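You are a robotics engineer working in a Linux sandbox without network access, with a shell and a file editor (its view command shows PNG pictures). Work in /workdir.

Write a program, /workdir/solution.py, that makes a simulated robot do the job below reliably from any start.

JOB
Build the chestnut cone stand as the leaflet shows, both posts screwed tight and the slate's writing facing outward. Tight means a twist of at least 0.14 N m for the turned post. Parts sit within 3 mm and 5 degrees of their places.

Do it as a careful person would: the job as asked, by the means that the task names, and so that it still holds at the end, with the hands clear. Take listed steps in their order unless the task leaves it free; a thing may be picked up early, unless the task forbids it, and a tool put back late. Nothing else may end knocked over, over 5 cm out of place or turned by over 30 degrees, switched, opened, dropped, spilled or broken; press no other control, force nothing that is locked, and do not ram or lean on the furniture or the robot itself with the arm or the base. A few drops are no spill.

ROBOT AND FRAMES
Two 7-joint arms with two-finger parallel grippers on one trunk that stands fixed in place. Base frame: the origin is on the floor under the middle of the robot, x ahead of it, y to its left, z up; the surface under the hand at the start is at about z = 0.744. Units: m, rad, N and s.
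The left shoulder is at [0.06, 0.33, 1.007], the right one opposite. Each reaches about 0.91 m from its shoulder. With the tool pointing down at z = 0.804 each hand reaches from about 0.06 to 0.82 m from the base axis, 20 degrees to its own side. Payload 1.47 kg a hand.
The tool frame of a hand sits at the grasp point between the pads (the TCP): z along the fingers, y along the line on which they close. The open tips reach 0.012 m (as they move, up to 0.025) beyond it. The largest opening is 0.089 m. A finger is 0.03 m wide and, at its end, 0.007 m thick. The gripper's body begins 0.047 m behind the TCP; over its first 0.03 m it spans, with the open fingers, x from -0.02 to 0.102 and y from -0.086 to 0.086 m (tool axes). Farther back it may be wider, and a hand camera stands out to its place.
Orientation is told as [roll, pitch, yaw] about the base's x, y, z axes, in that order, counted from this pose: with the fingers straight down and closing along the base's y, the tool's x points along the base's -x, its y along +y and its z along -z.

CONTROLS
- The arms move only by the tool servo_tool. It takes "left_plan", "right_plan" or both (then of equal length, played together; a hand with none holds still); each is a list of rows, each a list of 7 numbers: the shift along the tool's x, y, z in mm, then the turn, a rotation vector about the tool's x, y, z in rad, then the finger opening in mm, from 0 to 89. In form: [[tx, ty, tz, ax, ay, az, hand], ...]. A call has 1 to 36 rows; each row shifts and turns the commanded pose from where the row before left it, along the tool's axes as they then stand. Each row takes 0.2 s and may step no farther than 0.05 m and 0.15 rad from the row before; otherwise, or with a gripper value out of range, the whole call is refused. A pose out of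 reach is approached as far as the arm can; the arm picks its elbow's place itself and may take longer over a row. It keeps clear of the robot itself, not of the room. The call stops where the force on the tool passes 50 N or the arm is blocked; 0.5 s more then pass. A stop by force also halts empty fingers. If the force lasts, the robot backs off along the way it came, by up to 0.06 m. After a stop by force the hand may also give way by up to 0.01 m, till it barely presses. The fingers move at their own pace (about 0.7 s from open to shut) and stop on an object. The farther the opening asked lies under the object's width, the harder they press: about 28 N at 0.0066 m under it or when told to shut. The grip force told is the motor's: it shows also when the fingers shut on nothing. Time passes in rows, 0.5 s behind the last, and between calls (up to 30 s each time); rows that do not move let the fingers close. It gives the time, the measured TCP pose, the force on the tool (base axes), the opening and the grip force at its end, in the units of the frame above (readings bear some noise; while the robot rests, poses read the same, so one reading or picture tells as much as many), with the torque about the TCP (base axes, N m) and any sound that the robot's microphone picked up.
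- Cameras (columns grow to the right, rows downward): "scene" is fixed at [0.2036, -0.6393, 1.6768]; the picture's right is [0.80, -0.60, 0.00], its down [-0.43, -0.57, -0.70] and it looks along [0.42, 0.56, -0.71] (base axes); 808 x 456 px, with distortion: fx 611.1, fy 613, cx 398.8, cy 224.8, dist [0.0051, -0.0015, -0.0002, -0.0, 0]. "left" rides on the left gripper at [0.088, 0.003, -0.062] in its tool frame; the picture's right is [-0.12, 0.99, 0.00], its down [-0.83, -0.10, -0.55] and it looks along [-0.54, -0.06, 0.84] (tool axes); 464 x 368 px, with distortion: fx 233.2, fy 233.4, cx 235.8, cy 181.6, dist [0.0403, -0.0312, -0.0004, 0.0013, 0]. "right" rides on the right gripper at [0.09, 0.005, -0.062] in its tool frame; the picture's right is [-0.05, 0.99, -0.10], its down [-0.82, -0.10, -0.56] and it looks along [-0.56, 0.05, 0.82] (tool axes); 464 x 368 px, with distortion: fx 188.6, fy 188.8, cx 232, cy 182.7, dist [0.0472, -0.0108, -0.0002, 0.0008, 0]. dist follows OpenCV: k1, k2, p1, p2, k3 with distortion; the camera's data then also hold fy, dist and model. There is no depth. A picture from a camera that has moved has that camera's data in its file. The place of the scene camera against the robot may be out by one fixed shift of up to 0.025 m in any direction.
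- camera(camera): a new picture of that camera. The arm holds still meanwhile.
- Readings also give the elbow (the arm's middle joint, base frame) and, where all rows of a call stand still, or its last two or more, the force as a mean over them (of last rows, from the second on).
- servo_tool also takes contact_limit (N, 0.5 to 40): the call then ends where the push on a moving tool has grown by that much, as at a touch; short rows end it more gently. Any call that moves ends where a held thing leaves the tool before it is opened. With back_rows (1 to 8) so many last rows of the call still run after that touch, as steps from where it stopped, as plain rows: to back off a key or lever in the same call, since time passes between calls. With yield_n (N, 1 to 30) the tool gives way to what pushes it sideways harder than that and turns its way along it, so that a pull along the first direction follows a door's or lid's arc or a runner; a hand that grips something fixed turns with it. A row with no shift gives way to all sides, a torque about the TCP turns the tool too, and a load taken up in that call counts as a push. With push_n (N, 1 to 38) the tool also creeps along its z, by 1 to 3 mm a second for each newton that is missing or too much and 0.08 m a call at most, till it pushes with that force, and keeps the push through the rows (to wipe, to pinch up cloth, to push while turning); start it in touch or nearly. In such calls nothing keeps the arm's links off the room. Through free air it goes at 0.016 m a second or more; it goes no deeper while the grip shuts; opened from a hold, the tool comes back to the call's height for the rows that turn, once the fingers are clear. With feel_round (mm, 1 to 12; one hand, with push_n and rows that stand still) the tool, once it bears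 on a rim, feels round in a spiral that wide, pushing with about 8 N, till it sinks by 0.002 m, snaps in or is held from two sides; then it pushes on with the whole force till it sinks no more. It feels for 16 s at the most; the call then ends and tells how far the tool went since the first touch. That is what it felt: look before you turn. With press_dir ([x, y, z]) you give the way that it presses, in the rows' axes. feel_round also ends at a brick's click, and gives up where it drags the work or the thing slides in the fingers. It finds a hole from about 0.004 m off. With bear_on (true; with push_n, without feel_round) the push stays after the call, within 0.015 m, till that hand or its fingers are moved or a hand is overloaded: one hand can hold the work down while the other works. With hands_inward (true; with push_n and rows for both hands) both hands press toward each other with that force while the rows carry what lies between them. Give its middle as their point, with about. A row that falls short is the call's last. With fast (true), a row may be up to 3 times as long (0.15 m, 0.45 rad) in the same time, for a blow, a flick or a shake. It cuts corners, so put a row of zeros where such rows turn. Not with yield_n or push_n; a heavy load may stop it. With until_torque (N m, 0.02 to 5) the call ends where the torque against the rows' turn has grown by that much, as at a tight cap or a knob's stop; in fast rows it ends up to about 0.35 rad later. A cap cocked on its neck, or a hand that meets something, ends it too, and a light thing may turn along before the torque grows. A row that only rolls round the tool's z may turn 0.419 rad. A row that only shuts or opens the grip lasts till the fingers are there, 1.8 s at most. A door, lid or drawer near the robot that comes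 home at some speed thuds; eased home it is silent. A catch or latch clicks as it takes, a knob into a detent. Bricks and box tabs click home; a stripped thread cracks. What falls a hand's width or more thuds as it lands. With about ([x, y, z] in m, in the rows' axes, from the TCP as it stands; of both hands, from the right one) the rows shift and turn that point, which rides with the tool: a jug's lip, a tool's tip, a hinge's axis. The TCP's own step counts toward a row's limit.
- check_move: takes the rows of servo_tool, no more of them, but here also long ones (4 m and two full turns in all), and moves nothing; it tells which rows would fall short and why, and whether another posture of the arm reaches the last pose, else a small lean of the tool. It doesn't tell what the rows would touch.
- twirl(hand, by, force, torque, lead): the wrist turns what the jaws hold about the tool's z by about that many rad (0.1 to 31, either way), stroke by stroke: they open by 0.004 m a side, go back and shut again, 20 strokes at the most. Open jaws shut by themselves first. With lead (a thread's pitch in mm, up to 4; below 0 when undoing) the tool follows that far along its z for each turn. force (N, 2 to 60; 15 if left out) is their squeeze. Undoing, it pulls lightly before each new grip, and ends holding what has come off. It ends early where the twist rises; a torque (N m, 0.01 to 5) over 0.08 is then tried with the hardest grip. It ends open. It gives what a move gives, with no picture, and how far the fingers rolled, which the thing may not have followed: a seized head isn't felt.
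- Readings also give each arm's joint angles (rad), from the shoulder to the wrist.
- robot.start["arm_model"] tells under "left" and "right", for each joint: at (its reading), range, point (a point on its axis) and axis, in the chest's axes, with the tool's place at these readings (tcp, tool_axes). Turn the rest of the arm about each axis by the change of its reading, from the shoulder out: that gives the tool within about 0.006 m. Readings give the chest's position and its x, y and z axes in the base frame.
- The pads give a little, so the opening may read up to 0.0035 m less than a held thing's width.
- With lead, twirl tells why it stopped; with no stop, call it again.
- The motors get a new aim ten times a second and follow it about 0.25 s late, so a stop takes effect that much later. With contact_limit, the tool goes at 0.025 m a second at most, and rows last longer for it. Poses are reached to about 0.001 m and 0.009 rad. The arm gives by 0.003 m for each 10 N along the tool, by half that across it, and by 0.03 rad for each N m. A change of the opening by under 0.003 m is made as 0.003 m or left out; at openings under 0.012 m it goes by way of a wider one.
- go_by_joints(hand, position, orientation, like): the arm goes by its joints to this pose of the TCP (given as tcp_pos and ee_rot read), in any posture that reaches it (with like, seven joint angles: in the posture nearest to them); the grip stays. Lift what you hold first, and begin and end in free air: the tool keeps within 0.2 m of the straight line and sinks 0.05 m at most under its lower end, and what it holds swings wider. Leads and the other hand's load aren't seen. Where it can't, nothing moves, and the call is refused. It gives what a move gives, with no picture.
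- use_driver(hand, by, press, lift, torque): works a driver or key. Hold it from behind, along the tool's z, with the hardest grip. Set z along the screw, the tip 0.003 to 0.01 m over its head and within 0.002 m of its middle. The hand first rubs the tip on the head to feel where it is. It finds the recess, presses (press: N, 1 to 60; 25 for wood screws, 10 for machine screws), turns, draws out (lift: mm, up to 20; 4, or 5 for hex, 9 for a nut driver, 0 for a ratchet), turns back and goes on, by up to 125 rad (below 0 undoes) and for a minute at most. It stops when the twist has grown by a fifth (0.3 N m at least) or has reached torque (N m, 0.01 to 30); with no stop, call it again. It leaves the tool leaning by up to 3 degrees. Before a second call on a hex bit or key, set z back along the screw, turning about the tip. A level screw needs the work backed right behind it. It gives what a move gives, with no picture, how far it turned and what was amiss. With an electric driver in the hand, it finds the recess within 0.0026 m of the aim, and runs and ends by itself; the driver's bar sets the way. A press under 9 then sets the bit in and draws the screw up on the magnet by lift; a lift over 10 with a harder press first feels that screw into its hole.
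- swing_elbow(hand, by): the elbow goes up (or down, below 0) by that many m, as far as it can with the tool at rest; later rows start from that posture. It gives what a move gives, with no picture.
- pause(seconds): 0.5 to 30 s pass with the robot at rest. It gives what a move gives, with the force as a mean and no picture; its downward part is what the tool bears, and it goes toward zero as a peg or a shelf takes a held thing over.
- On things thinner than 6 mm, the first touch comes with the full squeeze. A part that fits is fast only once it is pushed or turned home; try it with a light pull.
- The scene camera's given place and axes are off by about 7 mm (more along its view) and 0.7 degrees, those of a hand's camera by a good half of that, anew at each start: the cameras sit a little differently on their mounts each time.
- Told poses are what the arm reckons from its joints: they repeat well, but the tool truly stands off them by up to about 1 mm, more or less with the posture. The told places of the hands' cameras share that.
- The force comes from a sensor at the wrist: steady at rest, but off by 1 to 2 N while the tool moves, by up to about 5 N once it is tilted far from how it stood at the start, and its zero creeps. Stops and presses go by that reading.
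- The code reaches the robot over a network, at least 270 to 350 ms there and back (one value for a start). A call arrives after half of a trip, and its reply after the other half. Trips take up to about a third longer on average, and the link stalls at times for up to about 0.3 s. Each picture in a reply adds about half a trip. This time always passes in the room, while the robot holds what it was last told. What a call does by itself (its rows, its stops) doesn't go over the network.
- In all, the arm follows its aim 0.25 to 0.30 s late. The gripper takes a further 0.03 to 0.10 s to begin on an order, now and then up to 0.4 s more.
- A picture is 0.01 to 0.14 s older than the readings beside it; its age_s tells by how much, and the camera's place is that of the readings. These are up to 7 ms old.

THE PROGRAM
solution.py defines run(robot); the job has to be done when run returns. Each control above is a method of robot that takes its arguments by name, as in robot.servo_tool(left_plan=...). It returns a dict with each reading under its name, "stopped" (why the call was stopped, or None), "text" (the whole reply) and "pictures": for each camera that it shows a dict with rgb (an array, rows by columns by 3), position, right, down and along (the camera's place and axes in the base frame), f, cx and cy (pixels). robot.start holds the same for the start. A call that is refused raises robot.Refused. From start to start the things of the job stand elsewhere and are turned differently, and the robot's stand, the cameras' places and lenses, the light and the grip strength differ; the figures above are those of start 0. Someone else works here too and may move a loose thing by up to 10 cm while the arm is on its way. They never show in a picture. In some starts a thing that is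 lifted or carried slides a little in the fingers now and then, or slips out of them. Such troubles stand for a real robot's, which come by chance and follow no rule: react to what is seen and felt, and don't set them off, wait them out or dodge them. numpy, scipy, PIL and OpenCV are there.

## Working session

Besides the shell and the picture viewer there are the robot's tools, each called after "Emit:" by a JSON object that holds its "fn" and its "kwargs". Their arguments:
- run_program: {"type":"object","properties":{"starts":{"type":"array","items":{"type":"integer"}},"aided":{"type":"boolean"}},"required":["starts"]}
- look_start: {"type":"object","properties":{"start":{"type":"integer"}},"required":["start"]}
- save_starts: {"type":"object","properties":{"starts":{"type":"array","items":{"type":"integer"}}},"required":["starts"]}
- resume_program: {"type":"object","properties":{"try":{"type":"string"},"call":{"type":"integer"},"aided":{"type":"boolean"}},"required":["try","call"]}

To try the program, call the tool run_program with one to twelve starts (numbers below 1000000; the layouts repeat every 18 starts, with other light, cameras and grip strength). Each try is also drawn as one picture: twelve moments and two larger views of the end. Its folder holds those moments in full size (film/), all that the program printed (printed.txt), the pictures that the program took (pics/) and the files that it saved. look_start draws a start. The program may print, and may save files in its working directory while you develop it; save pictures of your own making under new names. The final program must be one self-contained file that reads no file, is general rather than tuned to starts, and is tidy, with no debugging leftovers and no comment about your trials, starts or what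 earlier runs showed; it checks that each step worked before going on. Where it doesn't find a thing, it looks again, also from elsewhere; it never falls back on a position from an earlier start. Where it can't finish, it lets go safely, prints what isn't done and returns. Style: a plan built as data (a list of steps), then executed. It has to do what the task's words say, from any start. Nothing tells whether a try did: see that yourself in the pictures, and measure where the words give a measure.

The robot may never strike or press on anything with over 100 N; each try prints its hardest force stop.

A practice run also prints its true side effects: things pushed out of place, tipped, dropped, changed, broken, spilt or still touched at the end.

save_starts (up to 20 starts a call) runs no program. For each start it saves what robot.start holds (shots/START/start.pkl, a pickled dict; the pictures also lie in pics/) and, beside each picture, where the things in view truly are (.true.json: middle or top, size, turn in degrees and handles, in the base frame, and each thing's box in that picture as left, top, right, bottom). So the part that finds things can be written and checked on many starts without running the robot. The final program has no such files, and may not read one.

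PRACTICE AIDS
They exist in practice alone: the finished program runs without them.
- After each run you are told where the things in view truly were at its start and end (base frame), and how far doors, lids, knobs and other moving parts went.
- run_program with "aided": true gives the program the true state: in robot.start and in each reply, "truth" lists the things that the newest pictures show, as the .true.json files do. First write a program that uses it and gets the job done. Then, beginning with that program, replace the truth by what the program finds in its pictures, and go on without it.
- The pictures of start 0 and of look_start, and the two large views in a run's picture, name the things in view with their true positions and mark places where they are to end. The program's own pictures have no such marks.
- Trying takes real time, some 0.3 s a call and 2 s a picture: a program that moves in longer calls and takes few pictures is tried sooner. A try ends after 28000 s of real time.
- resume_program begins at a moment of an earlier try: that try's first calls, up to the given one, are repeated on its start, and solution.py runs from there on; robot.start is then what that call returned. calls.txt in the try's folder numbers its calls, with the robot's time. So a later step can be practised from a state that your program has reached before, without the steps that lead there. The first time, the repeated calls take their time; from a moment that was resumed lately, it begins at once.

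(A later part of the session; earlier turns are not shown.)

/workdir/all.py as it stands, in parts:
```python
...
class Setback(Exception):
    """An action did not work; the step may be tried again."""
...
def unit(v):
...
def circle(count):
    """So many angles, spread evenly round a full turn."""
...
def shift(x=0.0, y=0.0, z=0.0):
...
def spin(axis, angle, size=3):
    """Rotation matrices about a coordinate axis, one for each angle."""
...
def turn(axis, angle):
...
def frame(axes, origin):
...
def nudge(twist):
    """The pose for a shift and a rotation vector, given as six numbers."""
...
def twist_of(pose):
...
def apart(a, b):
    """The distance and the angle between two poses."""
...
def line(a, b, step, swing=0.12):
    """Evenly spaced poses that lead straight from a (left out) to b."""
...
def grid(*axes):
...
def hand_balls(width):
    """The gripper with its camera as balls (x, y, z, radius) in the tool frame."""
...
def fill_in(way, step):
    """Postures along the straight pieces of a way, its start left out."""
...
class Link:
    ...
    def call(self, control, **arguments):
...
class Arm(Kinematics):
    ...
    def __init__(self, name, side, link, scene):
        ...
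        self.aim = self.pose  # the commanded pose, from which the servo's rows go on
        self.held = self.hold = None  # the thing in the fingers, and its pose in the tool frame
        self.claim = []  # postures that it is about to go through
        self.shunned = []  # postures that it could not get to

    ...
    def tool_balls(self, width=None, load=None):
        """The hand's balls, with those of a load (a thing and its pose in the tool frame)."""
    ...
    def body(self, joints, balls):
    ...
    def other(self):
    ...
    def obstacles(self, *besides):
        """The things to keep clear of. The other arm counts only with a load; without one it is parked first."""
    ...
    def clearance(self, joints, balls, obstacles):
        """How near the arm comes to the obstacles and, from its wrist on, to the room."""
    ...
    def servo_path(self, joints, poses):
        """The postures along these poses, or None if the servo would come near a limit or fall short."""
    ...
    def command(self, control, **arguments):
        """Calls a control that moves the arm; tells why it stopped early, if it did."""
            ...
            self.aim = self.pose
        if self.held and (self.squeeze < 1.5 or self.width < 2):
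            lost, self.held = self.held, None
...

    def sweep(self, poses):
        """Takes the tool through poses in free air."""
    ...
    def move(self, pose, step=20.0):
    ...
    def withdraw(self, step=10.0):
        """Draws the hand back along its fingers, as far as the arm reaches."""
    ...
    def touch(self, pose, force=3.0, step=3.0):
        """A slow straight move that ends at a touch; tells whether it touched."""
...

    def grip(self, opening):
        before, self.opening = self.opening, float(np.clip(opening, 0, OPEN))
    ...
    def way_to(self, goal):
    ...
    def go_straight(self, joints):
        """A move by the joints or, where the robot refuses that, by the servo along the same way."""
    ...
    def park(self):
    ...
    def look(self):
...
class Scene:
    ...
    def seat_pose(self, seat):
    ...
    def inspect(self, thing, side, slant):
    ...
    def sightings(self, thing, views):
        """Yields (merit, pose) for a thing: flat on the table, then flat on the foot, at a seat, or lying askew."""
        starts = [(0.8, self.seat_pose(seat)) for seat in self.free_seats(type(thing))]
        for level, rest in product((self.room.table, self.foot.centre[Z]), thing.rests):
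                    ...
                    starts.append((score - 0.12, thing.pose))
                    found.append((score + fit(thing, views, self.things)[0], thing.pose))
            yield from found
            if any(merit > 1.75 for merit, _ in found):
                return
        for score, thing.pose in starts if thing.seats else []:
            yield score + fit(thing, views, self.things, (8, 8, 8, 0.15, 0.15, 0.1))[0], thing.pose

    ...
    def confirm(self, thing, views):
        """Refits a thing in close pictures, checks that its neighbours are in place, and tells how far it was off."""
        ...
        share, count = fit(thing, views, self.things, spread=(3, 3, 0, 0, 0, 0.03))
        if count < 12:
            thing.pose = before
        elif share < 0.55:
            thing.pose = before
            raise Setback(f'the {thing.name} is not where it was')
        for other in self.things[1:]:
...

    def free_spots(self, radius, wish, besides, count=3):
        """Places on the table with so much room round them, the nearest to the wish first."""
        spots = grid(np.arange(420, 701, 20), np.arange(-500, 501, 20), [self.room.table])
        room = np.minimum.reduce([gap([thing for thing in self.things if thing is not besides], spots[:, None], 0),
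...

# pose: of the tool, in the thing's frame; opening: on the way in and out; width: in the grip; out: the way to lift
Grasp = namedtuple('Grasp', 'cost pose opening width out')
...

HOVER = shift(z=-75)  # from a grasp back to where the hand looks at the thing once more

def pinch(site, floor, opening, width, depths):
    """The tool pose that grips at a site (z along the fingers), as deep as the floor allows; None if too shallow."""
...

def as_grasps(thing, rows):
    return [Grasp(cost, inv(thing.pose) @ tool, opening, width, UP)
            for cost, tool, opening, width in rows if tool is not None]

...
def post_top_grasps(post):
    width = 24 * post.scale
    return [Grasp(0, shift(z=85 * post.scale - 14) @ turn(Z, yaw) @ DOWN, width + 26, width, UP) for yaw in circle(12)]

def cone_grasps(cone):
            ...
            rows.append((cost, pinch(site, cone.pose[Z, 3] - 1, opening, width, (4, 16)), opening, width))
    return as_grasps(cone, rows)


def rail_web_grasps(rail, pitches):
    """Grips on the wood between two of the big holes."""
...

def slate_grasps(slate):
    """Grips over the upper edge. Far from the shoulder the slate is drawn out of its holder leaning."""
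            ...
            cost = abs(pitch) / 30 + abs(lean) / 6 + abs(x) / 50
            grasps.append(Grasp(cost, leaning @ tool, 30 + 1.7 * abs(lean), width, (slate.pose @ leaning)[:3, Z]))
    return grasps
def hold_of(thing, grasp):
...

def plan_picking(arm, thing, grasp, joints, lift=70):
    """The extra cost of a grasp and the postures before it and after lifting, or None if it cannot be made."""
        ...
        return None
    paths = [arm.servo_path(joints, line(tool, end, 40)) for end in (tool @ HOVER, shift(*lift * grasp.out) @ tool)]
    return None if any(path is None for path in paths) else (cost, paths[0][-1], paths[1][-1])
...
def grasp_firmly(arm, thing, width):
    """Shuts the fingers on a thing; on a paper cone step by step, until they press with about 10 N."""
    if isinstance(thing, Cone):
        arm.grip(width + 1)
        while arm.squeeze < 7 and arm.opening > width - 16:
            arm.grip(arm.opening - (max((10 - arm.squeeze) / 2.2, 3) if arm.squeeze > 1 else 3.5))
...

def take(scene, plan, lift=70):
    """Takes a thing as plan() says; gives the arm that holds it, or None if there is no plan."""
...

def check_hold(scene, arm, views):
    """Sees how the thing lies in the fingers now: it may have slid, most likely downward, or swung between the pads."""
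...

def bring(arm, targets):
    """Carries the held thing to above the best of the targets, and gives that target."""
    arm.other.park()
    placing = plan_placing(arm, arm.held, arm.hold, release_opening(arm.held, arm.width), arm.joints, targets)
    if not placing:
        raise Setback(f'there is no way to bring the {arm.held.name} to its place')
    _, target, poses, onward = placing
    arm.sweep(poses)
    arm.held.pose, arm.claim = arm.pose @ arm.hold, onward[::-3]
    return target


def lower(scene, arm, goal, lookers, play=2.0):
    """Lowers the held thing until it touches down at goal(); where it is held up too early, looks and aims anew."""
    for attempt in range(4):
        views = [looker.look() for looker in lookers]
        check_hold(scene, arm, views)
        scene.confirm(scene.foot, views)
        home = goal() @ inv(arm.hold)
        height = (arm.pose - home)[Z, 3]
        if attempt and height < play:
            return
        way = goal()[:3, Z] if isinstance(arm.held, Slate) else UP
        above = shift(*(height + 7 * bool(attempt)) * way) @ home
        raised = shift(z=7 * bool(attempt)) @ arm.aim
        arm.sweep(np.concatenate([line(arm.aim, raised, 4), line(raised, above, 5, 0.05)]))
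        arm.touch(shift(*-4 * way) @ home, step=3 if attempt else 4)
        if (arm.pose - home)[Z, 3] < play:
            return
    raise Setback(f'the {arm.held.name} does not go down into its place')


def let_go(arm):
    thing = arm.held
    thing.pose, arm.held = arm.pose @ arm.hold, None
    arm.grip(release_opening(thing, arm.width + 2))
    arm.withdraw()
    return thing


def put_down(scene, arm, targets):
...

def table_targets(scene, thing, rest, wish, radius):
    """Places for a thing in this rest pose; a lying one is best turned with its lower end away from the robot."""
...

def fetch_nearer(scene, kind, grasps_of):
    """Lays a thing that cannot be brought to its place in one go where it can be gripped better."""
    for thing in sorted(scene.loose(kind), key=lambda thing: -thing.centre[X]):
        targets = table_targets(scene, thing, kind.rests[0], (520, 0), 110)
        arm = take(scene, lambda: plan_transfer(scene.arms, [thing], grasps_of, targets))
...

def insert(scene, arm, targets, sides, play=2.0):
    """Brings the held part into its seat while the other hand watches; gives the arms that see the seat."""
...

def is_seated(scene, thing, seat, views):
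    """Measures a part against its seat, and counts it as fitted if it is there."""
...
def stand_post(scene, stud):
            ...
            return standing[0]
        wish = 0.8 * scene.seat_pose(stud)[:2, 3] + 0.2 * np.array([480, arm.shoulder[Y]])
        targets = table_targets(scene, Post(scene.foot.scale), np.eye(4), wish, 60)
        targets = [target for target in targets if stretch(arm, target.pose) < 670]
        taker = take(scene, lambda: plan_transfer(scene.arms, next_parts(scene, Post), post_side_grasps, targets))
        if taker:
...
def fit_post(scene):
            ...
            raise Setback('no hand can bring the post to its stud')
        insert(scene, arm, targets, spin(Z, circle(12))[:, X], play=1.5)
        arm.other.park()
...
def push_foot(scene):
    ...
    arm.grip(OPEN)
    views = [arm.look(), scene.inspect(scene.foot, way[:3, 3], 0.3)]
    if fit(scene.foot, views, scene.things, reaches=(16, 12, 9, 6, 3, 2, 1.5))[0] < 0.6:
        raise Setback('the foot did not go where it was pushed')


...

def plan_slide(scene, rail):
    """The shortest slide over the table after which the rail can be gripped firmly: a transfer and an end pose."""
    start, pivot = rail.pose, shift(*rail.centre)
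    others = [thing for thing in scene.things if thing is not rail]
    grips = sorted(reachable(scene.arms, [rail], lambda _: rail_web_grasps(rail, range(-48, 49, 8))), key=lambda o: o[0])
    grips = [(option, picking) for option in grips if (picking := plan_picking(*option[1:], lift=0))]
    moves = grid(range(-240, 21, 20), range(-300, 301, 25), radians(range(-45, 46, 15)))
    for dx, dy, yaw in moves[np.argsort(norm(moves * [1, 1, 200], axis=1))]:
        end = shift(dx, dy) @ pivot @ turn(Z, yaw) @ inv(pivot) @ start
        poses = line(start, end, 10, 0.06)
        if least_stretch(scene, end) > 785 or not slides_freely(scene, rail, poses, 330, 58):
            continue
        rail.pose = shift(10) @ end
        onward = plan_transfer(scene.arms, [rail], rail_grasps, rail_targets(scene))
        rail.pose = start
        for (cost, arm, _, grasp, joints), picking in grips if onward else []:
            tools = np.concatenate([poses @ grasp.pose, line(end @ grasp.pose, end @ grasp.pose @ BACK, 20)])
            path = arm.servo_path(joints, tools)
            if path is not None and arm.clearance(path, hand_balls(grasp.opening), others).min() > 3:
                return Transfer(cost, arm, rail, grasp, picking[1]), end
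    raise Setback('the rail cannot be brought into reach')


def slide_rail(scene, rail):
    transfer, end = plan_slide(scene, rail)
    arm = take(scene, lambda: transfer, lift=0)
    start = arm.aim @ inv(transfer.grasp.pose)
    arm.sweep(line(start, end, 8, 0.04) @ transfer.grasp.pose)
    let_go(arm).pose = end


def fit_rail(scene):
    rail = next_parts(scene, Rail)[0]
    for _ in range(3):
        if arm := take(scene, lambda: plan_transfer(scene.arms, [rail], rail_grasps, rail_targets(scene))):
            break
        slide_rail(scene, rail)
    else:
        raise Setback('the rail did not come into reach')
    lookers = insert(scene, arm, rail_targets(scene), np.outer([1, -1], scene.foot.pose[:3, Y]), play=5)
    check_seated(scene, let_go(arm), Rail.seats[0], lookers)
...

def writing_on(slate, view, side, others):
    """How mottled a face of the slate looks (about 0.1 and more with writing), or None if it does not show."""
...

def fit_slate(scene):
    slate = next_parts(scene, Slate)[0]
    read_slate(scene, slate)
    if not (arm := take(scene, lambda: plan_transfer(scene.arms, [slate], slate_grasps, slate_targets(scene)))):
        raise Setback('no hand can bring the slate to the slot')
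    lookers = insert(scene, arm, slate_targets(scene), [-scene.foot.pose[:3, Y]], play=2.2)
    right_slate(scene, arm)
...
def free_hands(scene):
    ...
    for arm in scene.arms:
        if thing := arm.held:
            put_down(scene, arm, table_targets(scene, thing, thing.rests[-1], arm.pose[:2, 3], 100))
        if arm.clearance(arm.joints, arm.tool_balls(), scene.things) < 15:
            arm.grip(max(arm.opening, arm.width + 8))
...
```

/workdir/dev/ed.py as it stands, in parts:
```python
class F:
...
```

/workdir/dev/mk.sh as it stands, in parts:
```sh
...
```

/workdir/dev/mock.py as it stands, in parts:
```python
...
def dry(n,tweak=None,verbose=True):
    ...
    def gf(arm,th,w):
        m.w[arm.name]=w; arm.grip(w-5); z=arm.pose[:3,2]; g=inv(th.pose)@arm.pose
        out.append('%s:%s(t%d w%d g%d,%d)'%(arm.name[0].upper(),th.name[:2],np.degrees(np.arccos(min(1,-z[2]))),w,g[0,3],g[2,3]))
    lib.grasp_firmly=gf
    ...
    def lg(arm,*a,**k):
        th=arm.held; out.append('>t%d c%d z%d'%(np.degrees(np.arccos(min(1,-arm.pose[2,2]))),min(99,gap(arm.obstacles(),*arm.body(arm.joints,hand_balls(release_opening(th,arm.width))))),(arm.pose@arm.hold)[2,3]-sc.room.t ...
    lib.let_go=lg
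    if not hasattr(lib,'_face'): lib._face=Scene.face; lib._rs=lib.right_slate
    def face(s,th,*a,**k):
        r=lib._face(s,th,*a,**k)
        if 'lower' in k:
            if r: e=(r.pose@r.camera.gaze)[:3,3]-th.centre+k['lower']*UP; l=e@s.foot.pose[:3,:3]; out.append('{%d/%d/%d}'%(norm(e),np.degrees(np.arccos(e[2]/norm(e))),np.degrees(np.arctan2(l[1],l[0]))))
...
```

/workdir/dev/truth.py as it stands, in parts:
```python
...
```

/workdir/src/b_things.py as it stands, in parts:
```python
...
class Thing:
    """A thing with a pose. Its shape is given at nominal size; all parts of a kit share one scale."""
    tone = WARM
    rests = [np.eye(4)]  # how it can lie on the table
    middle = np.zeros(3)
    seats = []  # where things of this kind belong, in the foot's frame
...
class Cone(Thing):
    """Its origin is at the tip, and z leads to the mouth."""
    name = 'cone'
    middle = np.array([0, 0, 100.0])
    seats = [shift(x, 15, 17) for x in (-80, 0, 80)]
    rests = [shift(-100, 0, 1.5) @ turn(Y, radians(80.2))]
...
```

View /tmp/m.jpg

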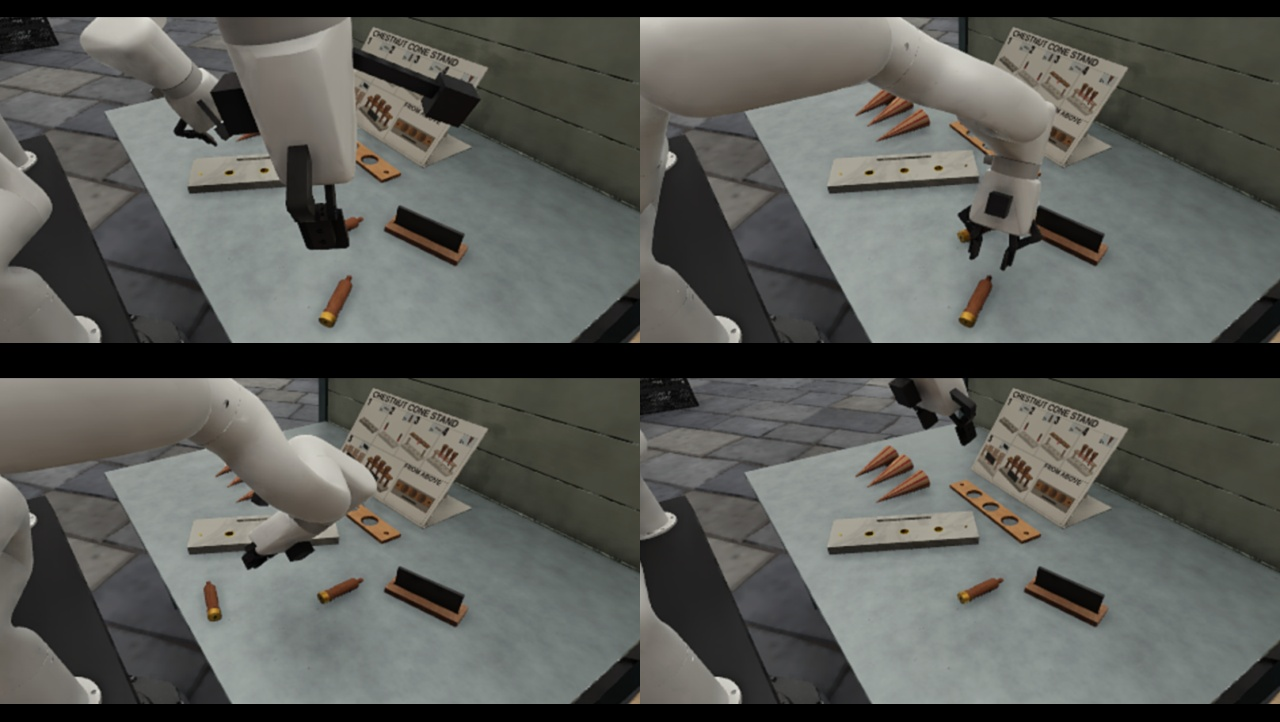

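```bash
cd /workdir/dev && cat > /tmp/e.py <<'E'
from ed import F
with F('d') as f:
    f.r('''        self.held = self.hold = None  # the thing in the fingers, and its pose in the tool frame
''','''        self.held = self.hold = None  # the thing in the fingers, and its pose in the tool frame
        self.source = None  # the target that would put that thing back
''')
    f.between('''        if self.held and (self.squeeze < 1.5''','''    def sweep(''','''        for _ in range(2):
            if self.held and self.held.soft and self.squeeze < 6:
                self.opening -= 3
                self.link.call('servo_tool', **self.rows(np.zeros((1, 6))))
        if self.held and (self.squeeze < 1.5 or self.width < 2):
            lost, self.held = self.held, None
            self.scene.things.remove(lost)
            raise Setback(f'the {lost.name} slipped out of the fingers')
        return stopped

    def rows(self, twists):
        return {f'{self.name}_plan': np.c_[twists, np.full(len(twists), self.opening)].tolist()}

    def follow(self, poses, **options):
        """Takes the tool through the poses, a row for each. The grip on a soft thing is checked more often."""
        count = 18 if self.held and self.held.soft else 36
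        for first in range(0, len(poses), count):
            chunk = np.concatenate([self.aim[None], poses[first:first + count]])
            self.aim = chunk[-1]
            if stopped := self.command('servo_tool', **self.rows(twist_of(inv(chunk[:-1]) @ chunk[1:])), **options):
                return stopped
        return None

''')
    f.r('''    def grip(self, opening):''','''    def feel_in(self):
        """Feels round until the held thing sinks into its seat; if it does not, lifts it off again."""
        sank = 'sank' in (self.command('servo_tool', **self.rows(np.zeros((3, 6))), push_n=8.0, feel_round=6.0) or '')
        if not sank:
            self.follow(line(self.aim, self.aim @ shift(z=-14), 4))
            self.aim = self.pose
        return sank

    def grip(self, opening):''')
with F('b') as f:
    f.r('''    tone = WARM
''','''    tone = WARM
    soft = False
''')
    f.r('''    name = 'cone'
''','''    name = 'cone'
    soft = True
''')
with F('e') as f:
    f.r("found.append((score + fit(thing, views, self.things)[0], thing.pose))","found.append((merit(score, fit(thing, views, self.things)[0]), thing.pose))")
    f.r("if any(merit > 1.75 for merit, _ in found)","if any(sighting[0] > 1.75 for sighting in found)")
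    f.r("yield score + fit(thing, views, self.things, (8, 8, 8, 0.15, 0.15, 0.1))[0], thing.pose","yield merit(score, fit(thing, views, self.things, (8, 8, 8, 0.15, 0.15, 0.1))[0]), thing.pose")
    f.r('''        starts = [(0.8,''','''        def merit(score, share):
            return score + share if share > 0.5 else 0
        starts = [(0.8,''')
    f.r('''        if count < 12:
            thing.pose = before
        elif share < 0.55:
            thing.pose = before
            raise''','''        if count < 20 or share < 0.55:
            thing.pose = before
        if count >= 20 and share < 0.55:
            raise''')
    f.r("np.arange(420, 701, 20)","np.arange(460, 721, 20)")
with F('f') as f:
    f.r("out: the way to lift","out: how it is lifted")
    f.r('''HOVER = shift''','''LIFT = 60.0
HOVER = shift''')
    f.r("opening, width, UP)\n            for cost","opening, width, out)\n            for cost")
    f.r("def as_grasps(thing, rows):","def as_grasps(thing, rows, out=LIFT * UP):")
    f.r('''    return [Grasp(0, shift(z=85 * post.scale - 14) @ turn(Z, yaw) @ DOWN, width + 26, width, UP) for yaw in circle(12)]''',
'''    grip = post.pose @ shift(z=85 * post.scale - 14)
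    return as_grasps(post, [(0, grip @ turn(Z, yaw) @ DOWN, width + 26, width) for yaw in circle(12)])''')
    f.r("return as_grasps(cone, rows)","return as_grasps(cone, rows, LIFT * UP if lying else 130 * cone.scale * cone.pose[:3, Z])")
    f.between('def rail_web_grasps','def slate_grasps','''def rail_web_grasps(rail):
    """The fingers in two of the big holes: enough to slide the rail, though not to carry it."""
    rows, floor = [], rail.pose[Z, 3] + 1.5
    width = 80 * rail.scale - 2 * np.sqrt((22.7 * rail.scale) ** 2 - 13 ** 2)
    for x in (-40, 40):
        origin = frame(rail.pose[:3, :3], rail.point(x, 0, 12)) @ turn(Z, pi / 2)
        for pitch, _, site in sites(origin, range(-48, 49, 8)):
            rows.append((abs(pitch) / 15, pinch(site, floor, width, width, (-9, 12)), width + 18, width))
    return as_grasps(rail, rows, 0 * UP)


def rail_grasps(rail):
    """Grips across the rail's width."""
    rows, width = [], 58 * rail.scale
    for x in range(-60, 61, 20):
        floor = rail.point(x, 0, 0)[Z] + 1.5
        for pitch, _, site in sites(frame(rail.pose[:3, :3], rail.point(x, 0, 12)), range(-32, 33, 8)):
            rows.append((abs(pitch) / 25 + abs(x) / 35, pinch(site, floor, width, width, (-4, 12)), width + 16, width))
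    return as_grasps(rail, rows)


''')
    f.r("width, (slate.pose @ leaning)[:3, Z]))","width, LIFT * (slate.pose @ leaning)[:3, Z]))")
    f.r("def plan_picking(arm, thing, grasp, joints, lift=70):","def plan_picking(arm, thing, grasp, joints):")
    f.r("shift(*lift * grasp.out) @ tool)]","shift(*grasp.out) @ tool)]")
    f.r('''    if isinstance(thing, Cone):
        arm.grip(width + 1)
        while arm.squeeze < 7 and''','''    if thing.soft:
        arm.grip(width + 1)
        while arm.squeeze < 7.5 and''')
    f.r("on a paper cone step by step","on a soft one step by step")
    f.between('def take(','def check_hold','''def take(scene, plan):
    """Takes a thing as plan() says; gives the arm that holds it, or None if there is no plan."""
    if not (transfer := reach_for(scene, plan)):
        return None
    _, arm, thing, grasp, _ = transfer
    tool = thing.pose @ grasp.pose
    grasp_firmly(arm, thing, grasp.width)
    drift = (inv(tool) @ arm.pose)[:3, 3] * [1, 0, 1]
    arm.held, arm.hold = thing, shift(*-drift) @ hold_of(thing, grasp)
    thing.pose = arm.pose @ arm.hold
    arm.source = Target(0, thing.pose, grasp.out)
    arm.move(shift(*grasp.out) @ tool, step=8)
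    return arm


''')
    f.between('def bring(','def table_targets','''def bring(arm, targets):
    """Carries the held thing slowly to above the best of the targets, and gives that target."""
    arm.other.park()
    placing = plan_placing(arm, arm.held, arm.hold, release_opening(arm.held, arm.width), arm.joints, targets)
    if not placing:
        raise Setback(f'there is no way to bring the {arm.held.name} to its place')
    _, target, poses, onward = placing
    arm.sweep(np.concatenate([line(a, b, 15, 0.06) for a, b in zip([arm.aim, *poses], poses)]))
    arm.held.pose, arm.claim = arm.pose @ arm.hold, onward[::-3]
    return target


def lower(scene, arm, target, lookers, play, feel):
    """Lowers the held thing until it touches down at the target; where it is held up too early, looks and aims anew."""
    def is_down():
        off = (arm.pose - home)[:3, 3]
        hand_rests = gap(arm.obstacles(), *arm.body(arm.joints, hand_balls(arm.width))) < 1.5
        return off[Z] < (30 if hand_rests else play) and norm(np.cross(off, way)) < play + 2
    on_foot, way = inv(scene.foot.pose) @ target.pose, unit(target.rise)
    for attempt in range(4):
        views = [looker.look() for looker in lookers]
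        check_hold(scene, arm, views)
        scene.confirm(scene.foot, views)
        home = scene.foot.pose @ on_foot @ inv(arm.hold)
        if attempt and is_down():
            return
        raised = shift(z=7 * bool(attempt)) @ arm.aim
        above = shift(*(raised - home)[Z, 3] * way) @ home
        arm.sweep(np.concatenate([line(arm.aim, raised, 4), line(raised, above, 5, 0.05)]))
        arm.touch(shift(*-(play + 2.5) * way) @ home, step=3 if attempt else 4)
        if is_down() or feel and arm.feel_in():
            return
    arm.move(shift(*target.rise) @ home, step=8)
    raise Setback(f'the {arm.held.name} does not go down into its place')


def set_down(scene, arm, targets, play, feel=False):
    """Brings the held thing to one of the targets while the other hand watches; gives the arms that see it there."""
    target = bring(arm, targets)
    sides = [arm.pose[:3, Y], -arm.pose[:3, Y]] + [arm.pose[:3, Z]] * isinstance(arm.held, Cone)
    watcher = scene.face(arm.held, sides, 0.95, lower=0.7 * target.rise[Z])
    lookers = [arm, watcher] if watcher else [arm]
    lower(scene, arm, target, lookers, play, feel)
    return lookers


def let_go(arm):
    thing = arm.held
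    thing.pose, arm.held = arm.pose @ arm.hold, None
    arm.grip(release_opening(thing, arm.width + 2))
    arm.withdraw()
    return thing


def put_down(scene, arm, targets):
    """Leaves the held thing at one of the targets, which are all at one height."""
    set_down(scene, arm, targets, play=12)
    thing = let_go(arm)
    thing.pose = shift(z=(targets[0].pose - thing.pose)[Z, 3]) @ thing.pose


''')
with F('g') as f:
    f.between('def insert(','def is_seated','')
    f.r('''        wish = 0.8 * scene.seat_pose(stud)[:2, 3] + 0.2 * np.array([480, arm.shoulder[Y]])
        targets = table_targets(scene, Post(scene.foot.scale), np.eye(4), wish, 60)
        targets = [target for target in targets if stretch(arm, target.pose) < 670]
''','''        wish = (560, 0.7 * scene.seat_pose(stud)[Y, 3] + 0.3 * arm.shoulder[Y])
        spots = [spot for spot in scene.free_spots(60, None) if stretch(arm, shift(*spot)) < 660]
        targets = table_targets(scene.foot, np.eye(4), spots, wish)
''')
    f.r("insert(scene, arm, targets, spin(Z, circle(12))[:, X], play=1.5)","set_down(scene, arm, targets, play=1.5, feel=True)")
    f.between('def plan_slide','def writing_on','''def plan_slide(scene, rail):
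    """The shortest slide over the table after which the rail can be gripped firmly: a transfer and an end pose."""
    start, pivot = rail.pose, shift(*rail.centre)
    others = [thing for thing in scene.things if thing is not rail]
    grips = sorted(reachable(scene.arms, [rail], rail_web_grasps), key=lambda option: option[0])
    grips = [(option, picking) for option in grips if (picking := plan_picking(*option[1:]))]
    moves = grid(range(-240, 21, 15), range(-300, 301, 25), [0], [0], [0], radians(range(-45, 46, 9)))
    ends = pivot @ nudge(moves) @ inv(pivot) @ start
    reach = np.array([least_stretch(scene, end) for end in ends])
    order = np.argsort(norm(moves * [1, 1, 0, 0, 0, 200], axis=1) + 2 * np.maximum(reach - 700, 0))
    for end in ends[order[reach[order] < 790]]:
        poses = line(start, end, 10, 0.06)
        if not slides_freely(scene, rail, poses, 330, 58):
            continue
        rail.pose = shift(10) @ end
        onward = plan_transfer(scene.arms, [rail], rail_grasps, rail_targets(scene))
        rail.pose = start
        for (cost, arm, _, grasp, joints), picking in grips if onward else []:
            tools = np.concatenate([poses @ grasp.pose, line(end @ grasp.pose, end @ grasp.pose @ BACK, 20)])
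            path = arm.servo_path(joints, tools)
            if path is not None and arm.clearance(path, hand_balls(grasp.opening), others).min() > 3:
                return Transfer(cost, arm, rail, grasp, picking[1]), end
    raise Setback('the rail cannot be brought into reach')


def refind(scene, thing, arm):
    """Sees where a thing has got to after this arm has slid it."""
    views = [arm.look(), scene.inspect(thing, (-1, 0, 0), 0.3)]
    if fit(thing, views, scene.things, reaches=(16, 12, 9, 6, 3, 2, 1.5))[0] < 0.6:
        raise Setback(f'the {thing.name} did not go where it was slid')


def slide_rail(scene, rail):
    transfer, end = plan_slide(scene, rail)
    arm, grasp = reach_for(scene, lambda: transfer).arm, transfer.grasp
    arm.grip(grasp.width + 9)
    while arm.squeeze < 2 and arm.opening > grasp.width:
        arm.grip(arm.opening - 3)
    arm.touch_along(line(rail.pose, end, 5, 0.03) @ grasp.pose, force=8)
    rail.pose = end if apart(arm.pose, end @ grasp.pose)[0] < 8 else shift(*(arm.pose - end @ grasp.pose)[:2, 3]) @ end
    arm.grip(grasp.opening)
    arm.withdraw()
    refind(scene, rail, arm)


def sits_already(scene, kind):
    """Whether a part that does not count as fitted turns out to be in its seat."""
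    thing, seat = at_a_seat(scene, kind, 8)
    with suppress(Setback):
        if thing:
            check_seated(scene, thing, seat)
    return thing and thing.base is scene.foot


def fit_rail(scene):
    def plan(most):
        transfer = plan_transfer(scene.arms, [rail], rail_grasps, rail_targets(scene))
        return transfer if transfer and transfer.grasp.cost < most else None
    if sits_already(scene, Rail):
        return
    rail = next_parts(scene, Rail)[0]
    for most in (1.6 if rail.pose[Z, 3] < scene.room.table + 3 else np.inf, np.inf, np.inf):
        if arm := take(scene, lambda: plan(most)):
            break
        slide_rail(scene, rail)
    else:
        raise Setback('the rail did not come into reach')
    lookers = set_down(scene, arm, rail_targets(scene), play=5)
    check_seated(scene, let_go(arm), Rail.seats[0], lookers)


def fit_cone(scene):
    if sits_already(scene, Cone):
        return
    cone, cup = at_a_seat(scene, Cone, 35)
    cup = cup if cone else by_reach(scene, Cone)[-1]
    targets = [Target(drop / 12, scene.seat_pose(cup) @ shift(z=drop) @ turn(Z, yaw), (135 * scene.foot.scale - drop) * UP)
               for yaw, drop in product(circle(24), (0, 10, 20))]
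    for _ in range(3):
        cones = [cone] if cone else next_parts(scene, Cone)
        if arm := take(scene, lambda: plan_transfer(scene.arms, cones, cone_grasps, targets)):
            break
        fetch_nearer(scene, Cone, cone_grasps)
    else:
        raise Setback('no cone can be brought to the rail')
    lookers = set_down(scene, arm, targets, play=2.5)
    check_seated(scene, let_go(arm), cup, lookers)


''')
    f.r("arm.touch_along(line(rail.pose, end, 5, 0.03) @ grasp.pose, force=8)","arm.follow(line(rail.pose, end, 5, 0.03) @ grasp.pose, contact_limit=8.0)")
    f.r('''    views = [arm.look(), scene.inspect(scene.foot, way[:3, 3], 0.3)]
    if fit(scene.foot, views, scene.things, reaches=(16, 12, 9, 6, 3, 2, 1.5))[0] < 0.6:
        raise Setback('the foot did not go where it was pushed')
''','''    refind(scene, scene.foot, arm)
''')
    f.r('''def fit_slate(scene):
''','''def fit_slate(scene):
    if sits_already(scene, Slate):
        return
''')
    f.r("insert(scene, arm, slate_targets(scene), [-scene.foot.pose[:3, Y]], play=2.2)","set_down(scene, arm, slate_targets(scene), play=2.2)")
    f.r('''        if thing := arm.held:
            put_down(scene, arm, table_targets(scene, thing, thing.rests[-1], arm.pose[:2, 3], 100))
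''','''        if arm.held:
            put_down(scene, arm, [arm.source])
''')
with F('f') as f:
    f.between('def table_targets','def fetch_nearer','''def table_targets(thing, rest, spots, wish):
    """Three of the spots near a wish as targets in a rest pose; a lying thing best has its lower end away from the robot."""
    chosen = []
    for spot in sorted(spots, key=lambda spot: norm(spot[:2] - wish)):
        if len(chosen) < 3 and all(norm(spot - other) > 70 for other in chosen):
            chosen.append(spot)
    return [Target(0.2 * rank + (1 + np.cos(yaw)) * rest[X, Z], shift(*spot) @ turn(Z, yaw) @ thing.sized(rest), 45 * UP)
            for rank, spot in enumerate(chosen) for yaw in circle(12)]


''')
    f.r("table_targets(scene, thing, kind.rests[0], (520, 0), 110)","table_targets(thing, kind.rests[0], scene.free_spots(110, thing), (540, 0))")
with F('e') as f:
    f.between('    def free_spots','\n\nKIT','''    def free_spots(self, radius, besides):
        """Places on the table with so much room round them."""
        spots = grid(np.arange(460, 721, 20), np.arange(-500, 501, 20), [self.room.table])
        room = np.minimum.reduce([gap([thing for thing in self.things if thing is not besides], spots[:, None], 0),
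                                  spots[:, X] - 40 - np.interp(spots[:, Y], TABLE_Y, self.room.front),
                                  np.interp(spots[:, Y], TABLE_Y, self.room.back) - spots[:, X]])
        return spots[room > radius]
''')
with F('/workdir/dev/mock.py') as f:
    f.r("    if not hasattr(lib,'_face')","""    if not hasattr(lib,'_ps'): lib._ps=lib.plan_slide
    def ps(sc,r):
        t,e=lib._ps(sc,r); out.append('slide%s%d,%d°'%(t.arm.name[0],*(np.array(apart(r.pose,e))*[1,57.3]))); return t,e
    lib.plan_slide=ps
    if not hasattr(lib,'_face')""")
    f.r("if 'lower' in k:","if 'lower' in k and (not r or th.name=='slate'):")
    f.r("(t%d w%d g%d,%d)'%(arm.name[0].upper(),th.name[:2],np.degrees(np.arccos(min(1,-z[2]))),w,g[0,3],g[2,3])","(t%d g%d)'%(arm.name[0].upper(),th.name[:2],np.degrees(np.arccos(min(1,-z[2]))),g[0 if th.name in ('rail','slate') else 2,3])")
    f.r("'>t%d c%d z%d'","'>t%d c%d%.0s'")
    f.r("+(' d%d'%apart(th.pose,arm.pose@arm.hold)[0] if th.name=='rail' else '')","")
E
PYTHONPATH=. python3 /tmp/e.py && cd .. && time bash dev/mk.sh 0 1 2 3 4 5 6 7 8 9 10 11 12 13 14 15 16 17
```

```text
0 cpu 6 clock 243 pull 0 R:po(t30 g65) >t60 c27 R:po(t0 g75) R:po(t40 g69) >t50 c36 FAIL screw in the second post: there is no free way for the right arm ['fit_post', 'take', 'reach_for', 'park', 'go']
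1 cpu 12 clock 535 pull 0 L:po(t40 g64) >t50 c13 L:po(t0 g64) L:po(t30 g59) {NOWATCH} >t60 c19 L:po(t0 g64) L:ra(t15 g-4) >t16 c20 L:co(t0 g130) >t79 c11 R:co(t0 g130) >t79 c9 FAIL set in the third cone: there is no free way for the right arm ['fit_cone', 'take', 'reach_for', 'park', 'go']
2 cpu 24 clock 679 pull 50 R:po(t30 g65) >t59 c23 L:po(t0 g75) R:po(t23 g62) >t69 c-1 L:po(t0 g75) [4s] slider152,18° R:ra(t0 g0) >t0 c58 L:co(t9 g146) >t89 c16 L:co(t0 g137) >t79 c5 [5s] L:co(t0 g147) >t79 c12 R:sl(t0 g0) {230/60/99} >lean14 c10 c4
3 cpu 11 clock 556 pull 0 R:po(t30 g59) >t60 c28 R:po(t0 g65) R:po(t30 g73) >t60 c48 L:po(t0 g65) slider60,0° R:ra(t0 g0) >t0 c52 R:co(t0 g131) >t79 c11 L:co(t0 g131) >t80 c10 FAIL set in the third cone: there is no free way for the left arm ['fit_cone', 'take', 'reach_for', 'go']
4 cpu 29 clock 725 pull 65 R:po(t30 g60) >t60 c9 L:po(t0 g66) R:po(t0 g49) >t0 c61 R:po(t30 g60) >t60 c54 R:po(t0 g66) [14s] slider79,0° R:ra(t0 g0) >t0 c53 R:co(t10 g135) >t69 c7 L:co(t0 g124) >t79 c2 L:co(t9 g132) >t89 c11 L:sl(t0 g0) {229/60/107} >lean15 c6 c6
5 cpu 23 clock 762 pull 25 R:po(t30 g60) >t59 c21 L:po(t0 g67) R:po(t39 g33) >t39 c34 L:po(t30 g60) >t59 c68 R:po(t0 g67) [4s] slidel129,18° L:ra(t0 g0) >t0 c53 L:co(t0 g134) >t79 c12 L:co(t0 g134) >t79 c12 R:co(t9 g134) >t79 c9 [5s] L:sl(t0 g0) {300/60/-86} >lean14 c7 c6 [6s]
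6 cpu 22 clock 591 pull 0 R:po(t30 g62) {NOWATCH} >t60 c22 R:po(t0 g70) [5s] R:po(t20 g58) >t70 c-4 L:po(t0 g70) R:ra(t7 g-1) >t7 c74 L:co(t0 g140) >t79 c14 L:co(t9 g139) >t89 c13 L:co(t9 g139) >t89 c10 FAIL stand the slate in the slot, its writing outward: no hand can get a view of the slate ['fit_slate', 'read_slate', 'inspect']
7 cpu 23 clock 715 pull 0 R:po(t30 g62) >t59 c21 L:po(t0 g70) L:po(t40 g67) >t49 c99 R:po(t0 g70) slidel79,9° L:ra(t31 g-9) >t31 c61 L:co(t0 g140) >t79 c14 L:co(t0 g140) >t80 c11 L:co(t0 g140) >t79 c14 R:sl(t18 g0) {230/60/-102} >lean15 c9 c5 [7s]
8 cpu 16 clock 627 pull 0 R:po(t40 g67) >t49 c12 R:po(t0 g70) L:po(t40 g67) >t49 c44 R:po(t0 g70) R:ra(t15 g-4) >t16 c82 R:co(t0 g140) >t80 c14 L:co(t0 g140) >t79 c11 L:co(t9 g140) >t79 c12 [6s] L:sl(t0 g0) {230/45/79} >lean14 c8 c5
9 cpu 17 clock 689 pull 0 R:po(t40 g68) >t49 c14 L:po(t0 g72) R:po(t30 g63) >t60 c58 R:po(t0 g72) slider129,27° R:ra(t0 g0) >t0 c56 L:co(t0 g143) >t80 c15 L:co(t0 g143) >t79 c11 R:co(t19 g144) >t79 c13 L:sl(t0 g0) {229/60/102} >lean15 c9 c6
10 cpu 19 clock 694 pull 60 R:po(t30 g66) >t59 c23 L:po(t0 g77) R:po(t30 g66) {NOWATCH} >t60 c23 R:po(t0 g77) slider143,9° R:ra(t0 g21) >t0 c74 L:co(t9 g151) >t90 c17 L:co(t0 g141) >t79 c6 L:co(t9 g151) >t89 c14 R:sl(t30 g0) {300/31/129} >lean15 c8 c6 [4s]
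11 cpu 28 clock 720 pull 10 R:po(t40 g69) >t49 c43 R:po(t0 g74) L:po(t30 g64) {NOWATCH} >t59 c43 L:po(t0 g74) [6s] slider50,9° R:ra(t31 g50) >t31 c55 R:co(t0 g146) >t80 c15 L:co(t9 g145) >t89 c14 [6s] L:co(t9 g146) >t79 c12 [5s] L:sl(t0 g0) {230/60/-87} >lean14 c10 c4
12 cpu 11 clock 663 pull 0 R:po(t30 g65) >t60 c38 L:po(t0 g75) R:po(t30 g64) >t59 c42 R:po(t0 g75) slider67,9° R:ra(t0 g-63) >t0 c42 L:co(t0 g147) >t79 c16 L:co(t0 g147) >t79 c12 L:co(t9 g146) >t89 c10 R:sl(t0 g0) {230/60/-88} >lean15 c10 c4
13 cpu 26 clock 688 pull 25 R:po(t20 g55) >t70 c-6 R:po(t0 g65) [6s] R:po(t20 g55) >t70 c-6 L:po(t0 g65) slidel87,36° R:ra(t31 g-48) >t31 c56 [8s] L:co(t0 g131) >t79 c11 L:co(t0 g131) >t79 c11 L:co(t0 g131) >t79 c12 R:sl(t12 g0) {230/60/83} >lean14 c5 c5
14 cpu 24 clock 689 pull 65 R:po(t40 g70) >t50 c52 R:po(t0 g76) R:po(t30 g65) >t60 c44 R:po(t0 g76) slider89,0° R:ra(t23 g48) >t23 c68 [4s] L:co(t0 g149) >t80 c16 L:co(t0 g149) >t79 c12 L:co(t0 g149) >t79 c12 R:sl(t14 g0) {300/60/-130} >lean15 c10 c4 [7s]
15 cpu 28 clock 675 pull 30 R:po(t30 g61) >t59 c23 L:po(t0 g68) [5s] R:po(t30 g61) {NOWATCH} >t60 c7 R:po(t0 g68) [5s] slider168,36° L:ra(t0 g0) >t0 c54 L:co(t0 g137) >t79 c13 L:co(t0 g137) >t79 c9 L:co(t0 g137) >t79 c11 R:sl(t18 g0) {300/60/-140} >lean15 c7 c4 [7s]
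16 cpu 20 clock 675 pull 0 R:po(t40 g68) >t50 c41 L:po(t0 g73) R:po(t10 g56) >t79 c61 R:po(t0 g73) slider163,0° R:ra(t0 g0) >t0 c57 [8s] L:co(t0 g145) >t79 c15 L:co(t9 g144) >t89 c8 R:co(t34 g147) >t80 c8 L:sl(t0 g0) {299/45/116} >lean15 c9 c4
17 cpu 35 clock 701 pull 15 R:po(t40 g66) >t50 c57 R:po(t0 g68) R:po(t40 g66) >t50 c52 L:po(t0 g68) slider107,0° R:ra(t0 g0) >t0 c54 L:co(t9 g135) >t89 c5 [4s] L:co(t0 g127) >t79 c3 L:co(t9 g135) >t89 c9 [7s] R:sl(t23 g0) {299/60/-82} >lean15 c7 c6 [13s]
real	3m27.923s
user	6m10.812s
sys	0m0.597s
```

```bash
cd /workdir/dev && cat > /tmp/e.py <<'E'
from ed import F
with F('d') as f:
    f.r('''        self.shunned = []''','''        self.way_back = []  # postures by which it leaves, when it has come near the other hand to watch
        self.shunned = []''')
    f.r('''        if not (way := self.way_to(goal)):
            raise Setback(f'there is no free way for the {self.name} arm')
        self.claim = []
        try:
            for joints in fill_in(way, 1.2):
                self.go_straight(joints)
''','''        self.scene.part_arms()
        if not (way := self.way_to(goal)):
            raise Setback(f'there is no free way for the {self.name} arm')
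        self.claim = []
        try:
            for joints in fill_in(way, 1.2):
                self.way_back += [self.joints] * bool(self.other.held)
                self.go_straight(joints)
''')
    f.r('''        if self.held or self.parked:
''','''        self.scene.part_arms()
        if self.held or self.parked:
''')
with F('e') as f:
    f.r('''    def viewpoints(self''','''    def part_arms(self):
        for arm in self.arms:
            while arm.way_back:
                arm.go_straight(arm.way_back.pop())

    def viewpoints(self''')
E
PYTHONPATH=. python3 /tmp/e.py && cd .. && time bash dev/mk.sh 0 1 3 6 && python3 dev/build.py dev && rm -rf runs/014*/pics runs/013*/pics && df -h /workdir | tail -1
```

```text
0 cpu 6 clock 247 pull 0 R:po(t30 g65) >t60 c27 R:po(t0 g75) R:po(t40 g69) >t50 c36 FAIL screw in the second post: there is no free way for the right arm ['fit_post', 'take', 'reach_for', 'park', 'go']
1 cpu 10 clock 542 pull 0 L:po(t40 g64) >t50 c13 L:po(t0 g64) L:po(t30 g59) {NOWATCH} >t60 c19 L:po(t0 g64) L:ra(t15 g-4) >t16 c20 L:co(t0 g130) >t79 c11 R:co(t0 g130) >t79 c9 FAIL set in the third cone: there is no free way for the right arm ['fit_cone', 'take', 'reach_for', 'park', 'go']
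3 cpu 10 clock 565 pull 0 R:po(t30 g59) >t60 c28 R:po(t0 g65) R:po(t30 g73) >t60 c48 L:po(t0 g65) slider60,0° R:ra(t0 g0) >t0 c52 R:co(t0 g131) >t79 c11 L:co(t0 g131) >t80 c10 FAIL set in the third cone: there is no free way for the left arm ['fit_cone', 'take', 'reach_for', 'go']
6 cpu 21 clock 600 pull 0 R:po(t30 g62) {NOWATCH} >t60 c22 R:po(t0 g70) [4s] R:po(t20 g58) >t70 c-4 L:po(t0 g70) R:ra(t7 g-1) >t7 c74 L:co(t0 g140) >t79 c14 L:co(t9 g139) >t89 c13 L:co(t9 g139) >t89 c10 FAIL stand the slate in the slot, its writing outward: no hand can get a view of the slate ['fit_slate', 'read_slate', 'inspect']
2044 lines
/dev/vda        252G  2.4G   79G   3% /
real	0m31.947s
user	0m47.075s
sys	0m0.408s
```

```bash
cd /workdir/dev && cat > t8.py <<'E'
from mock import *
_w=Arm.way_to
def w(s,g):
    r=_w(s,g)
    if not r:
        q=s.joints; b=s.tool_balls(); print('NOWAY',s.name,q,s.pose[:3,3],s.pose[:3,2],'goal',g,s.other.parked)
        for t in (0,.02,.05,.1,.2,.3,.5):
            c,r_=s.body(q+t*(g-q),b); d=[(o.distance(c)-r_) for o in s.obstacles()+[s.other]]+[np.r_[[999]*5,(s.scene.room.distance(c)-r_)[5:]]]; i=np.argmin([x.min() for x in d])
            print('  ',t,([o.name for o in s.obstacles()+[s.other]]+['room'])[i],d[i].min().round(1),d[i].argmin(),len(r_),c[d[i].argmin()])
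        raise SystemExit
    return r
Arm.way_to=w
for n in map(int,sys.argv[1:]):
    with suppress(SystemExit): dry(n)
E
OMP_NUM_THREADS=1 python3 t8.py 0 1 3 6
```

```text
NOWAY left [-0.75 -0.35  0.    1.95  0.    1.35  0.  ] [ 363.7   612.93 1139.89] [ 0.14  0.13 -0.98] goal [-0.16 -0.06  1.31  2.52 -1.94  0.66  1.23] False
   0 room 123.2 5 85 [ 296.54  506.62 1367.7 ]
   0.02 room 125.8 6 85 [ 265.19  545.77 1363.57]
   0.05 room 129.7 6 85 [ 282.92  533.3  1357.13]
   0.1 room 136.5 6 85 [ 310.49  510.1  1345.74]
   0.2 room 149.3 5 85 [ 373.51  400.53 1292.73]
   0.3 room 156.9 5 85 [ 388.7   341.51 1254.46]
   0.5 room 159.7 5 85 [ 375.86  228.66 1182.25]
NOWAY right [-0.75 -0.35  0.    1.95  0.    1.35  0.  ] [ 363.7  -612.93 1139.89] [ 0.14 -0.13 -0.98] goal [ 0.5   0.35  0.5   2.53 -2.68  1.12  2.61] False
   0 room 134.7 5 85 [ 252.91 -553.45 1367.7 ]
   0.02 room 128.9 5 85 [ 265.71 -549.59 1361.32]
   0.05 room 137.0 6 85 [ 323.02 -492.13 1342.51]
   0.1 room 148.7 6 85 [ 346.36 -474.4  1316.92]
   0.2 room 166.2 6 85 [ 382.6  -431.39 1265.51]
   0.3 room 176.1 6 85 [ 404.24 -381.93 1215.23]
   0.5 left 116.0 79 85 [ 482.55 -251.91 1107.29]
NOWAY left [ 0.76  0.41  0.28  2.24 -2.07  1.22 -0.5 ] [495.1  -56.09 886.99] [ 0.98 -0.05 -0.17] goal [ 0.02  0.93  0.27  1.04 -0.23  1.2  -2.56] True
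   0 rail 21.5 57 85 [507.54 -92.66 872.78]
   0.02 cone 10.9 42 85 [522.85 -84.85 894.11]
   0.05 cone -9.1 42 85 [538.99 -72.38 891.76]
   0.1 cone -20.3 48 85 [554.53 -51.47 881.49]
   0.2 cone -21.6 66 85 [557.69 -47.15 883.71]
   0.3 cone -17.6 66 85 [596.3  -10.82 872.23]
   0.5 rail -10.6 67 85 [641.59  52.54 842.78]
NOWAY left [-0.75 -0.35  0.    1.95  0.    1.35  0.  ] [ 363.7   612.93 1139.89] [ 0.14  0.13 -0.98] goal [ 0.64  0.6   0.34  2.17 -2.75  1.06  2.67] False
   0 room 123.2 5 85 [ 296.54  506.62 1367.7 ]
   0.02 room 130.2 5 85 [ 308.22  502.43 1358.72]
   0.05 room 140.3 5 85 [ 325.11  495.02 1345.  ]
   0.1 room 155.6 5 85 [ 351.35  479.86 1321.64]
   0.2 room 181.3 5 85 [ 395.54  440.5  1273.77]
   0.3 room 200.6 5 85 [ 427.36  391.99 1225.53]
   0.5 right 147.2 79 85 [ 528.47  250.62 1121.87]
```

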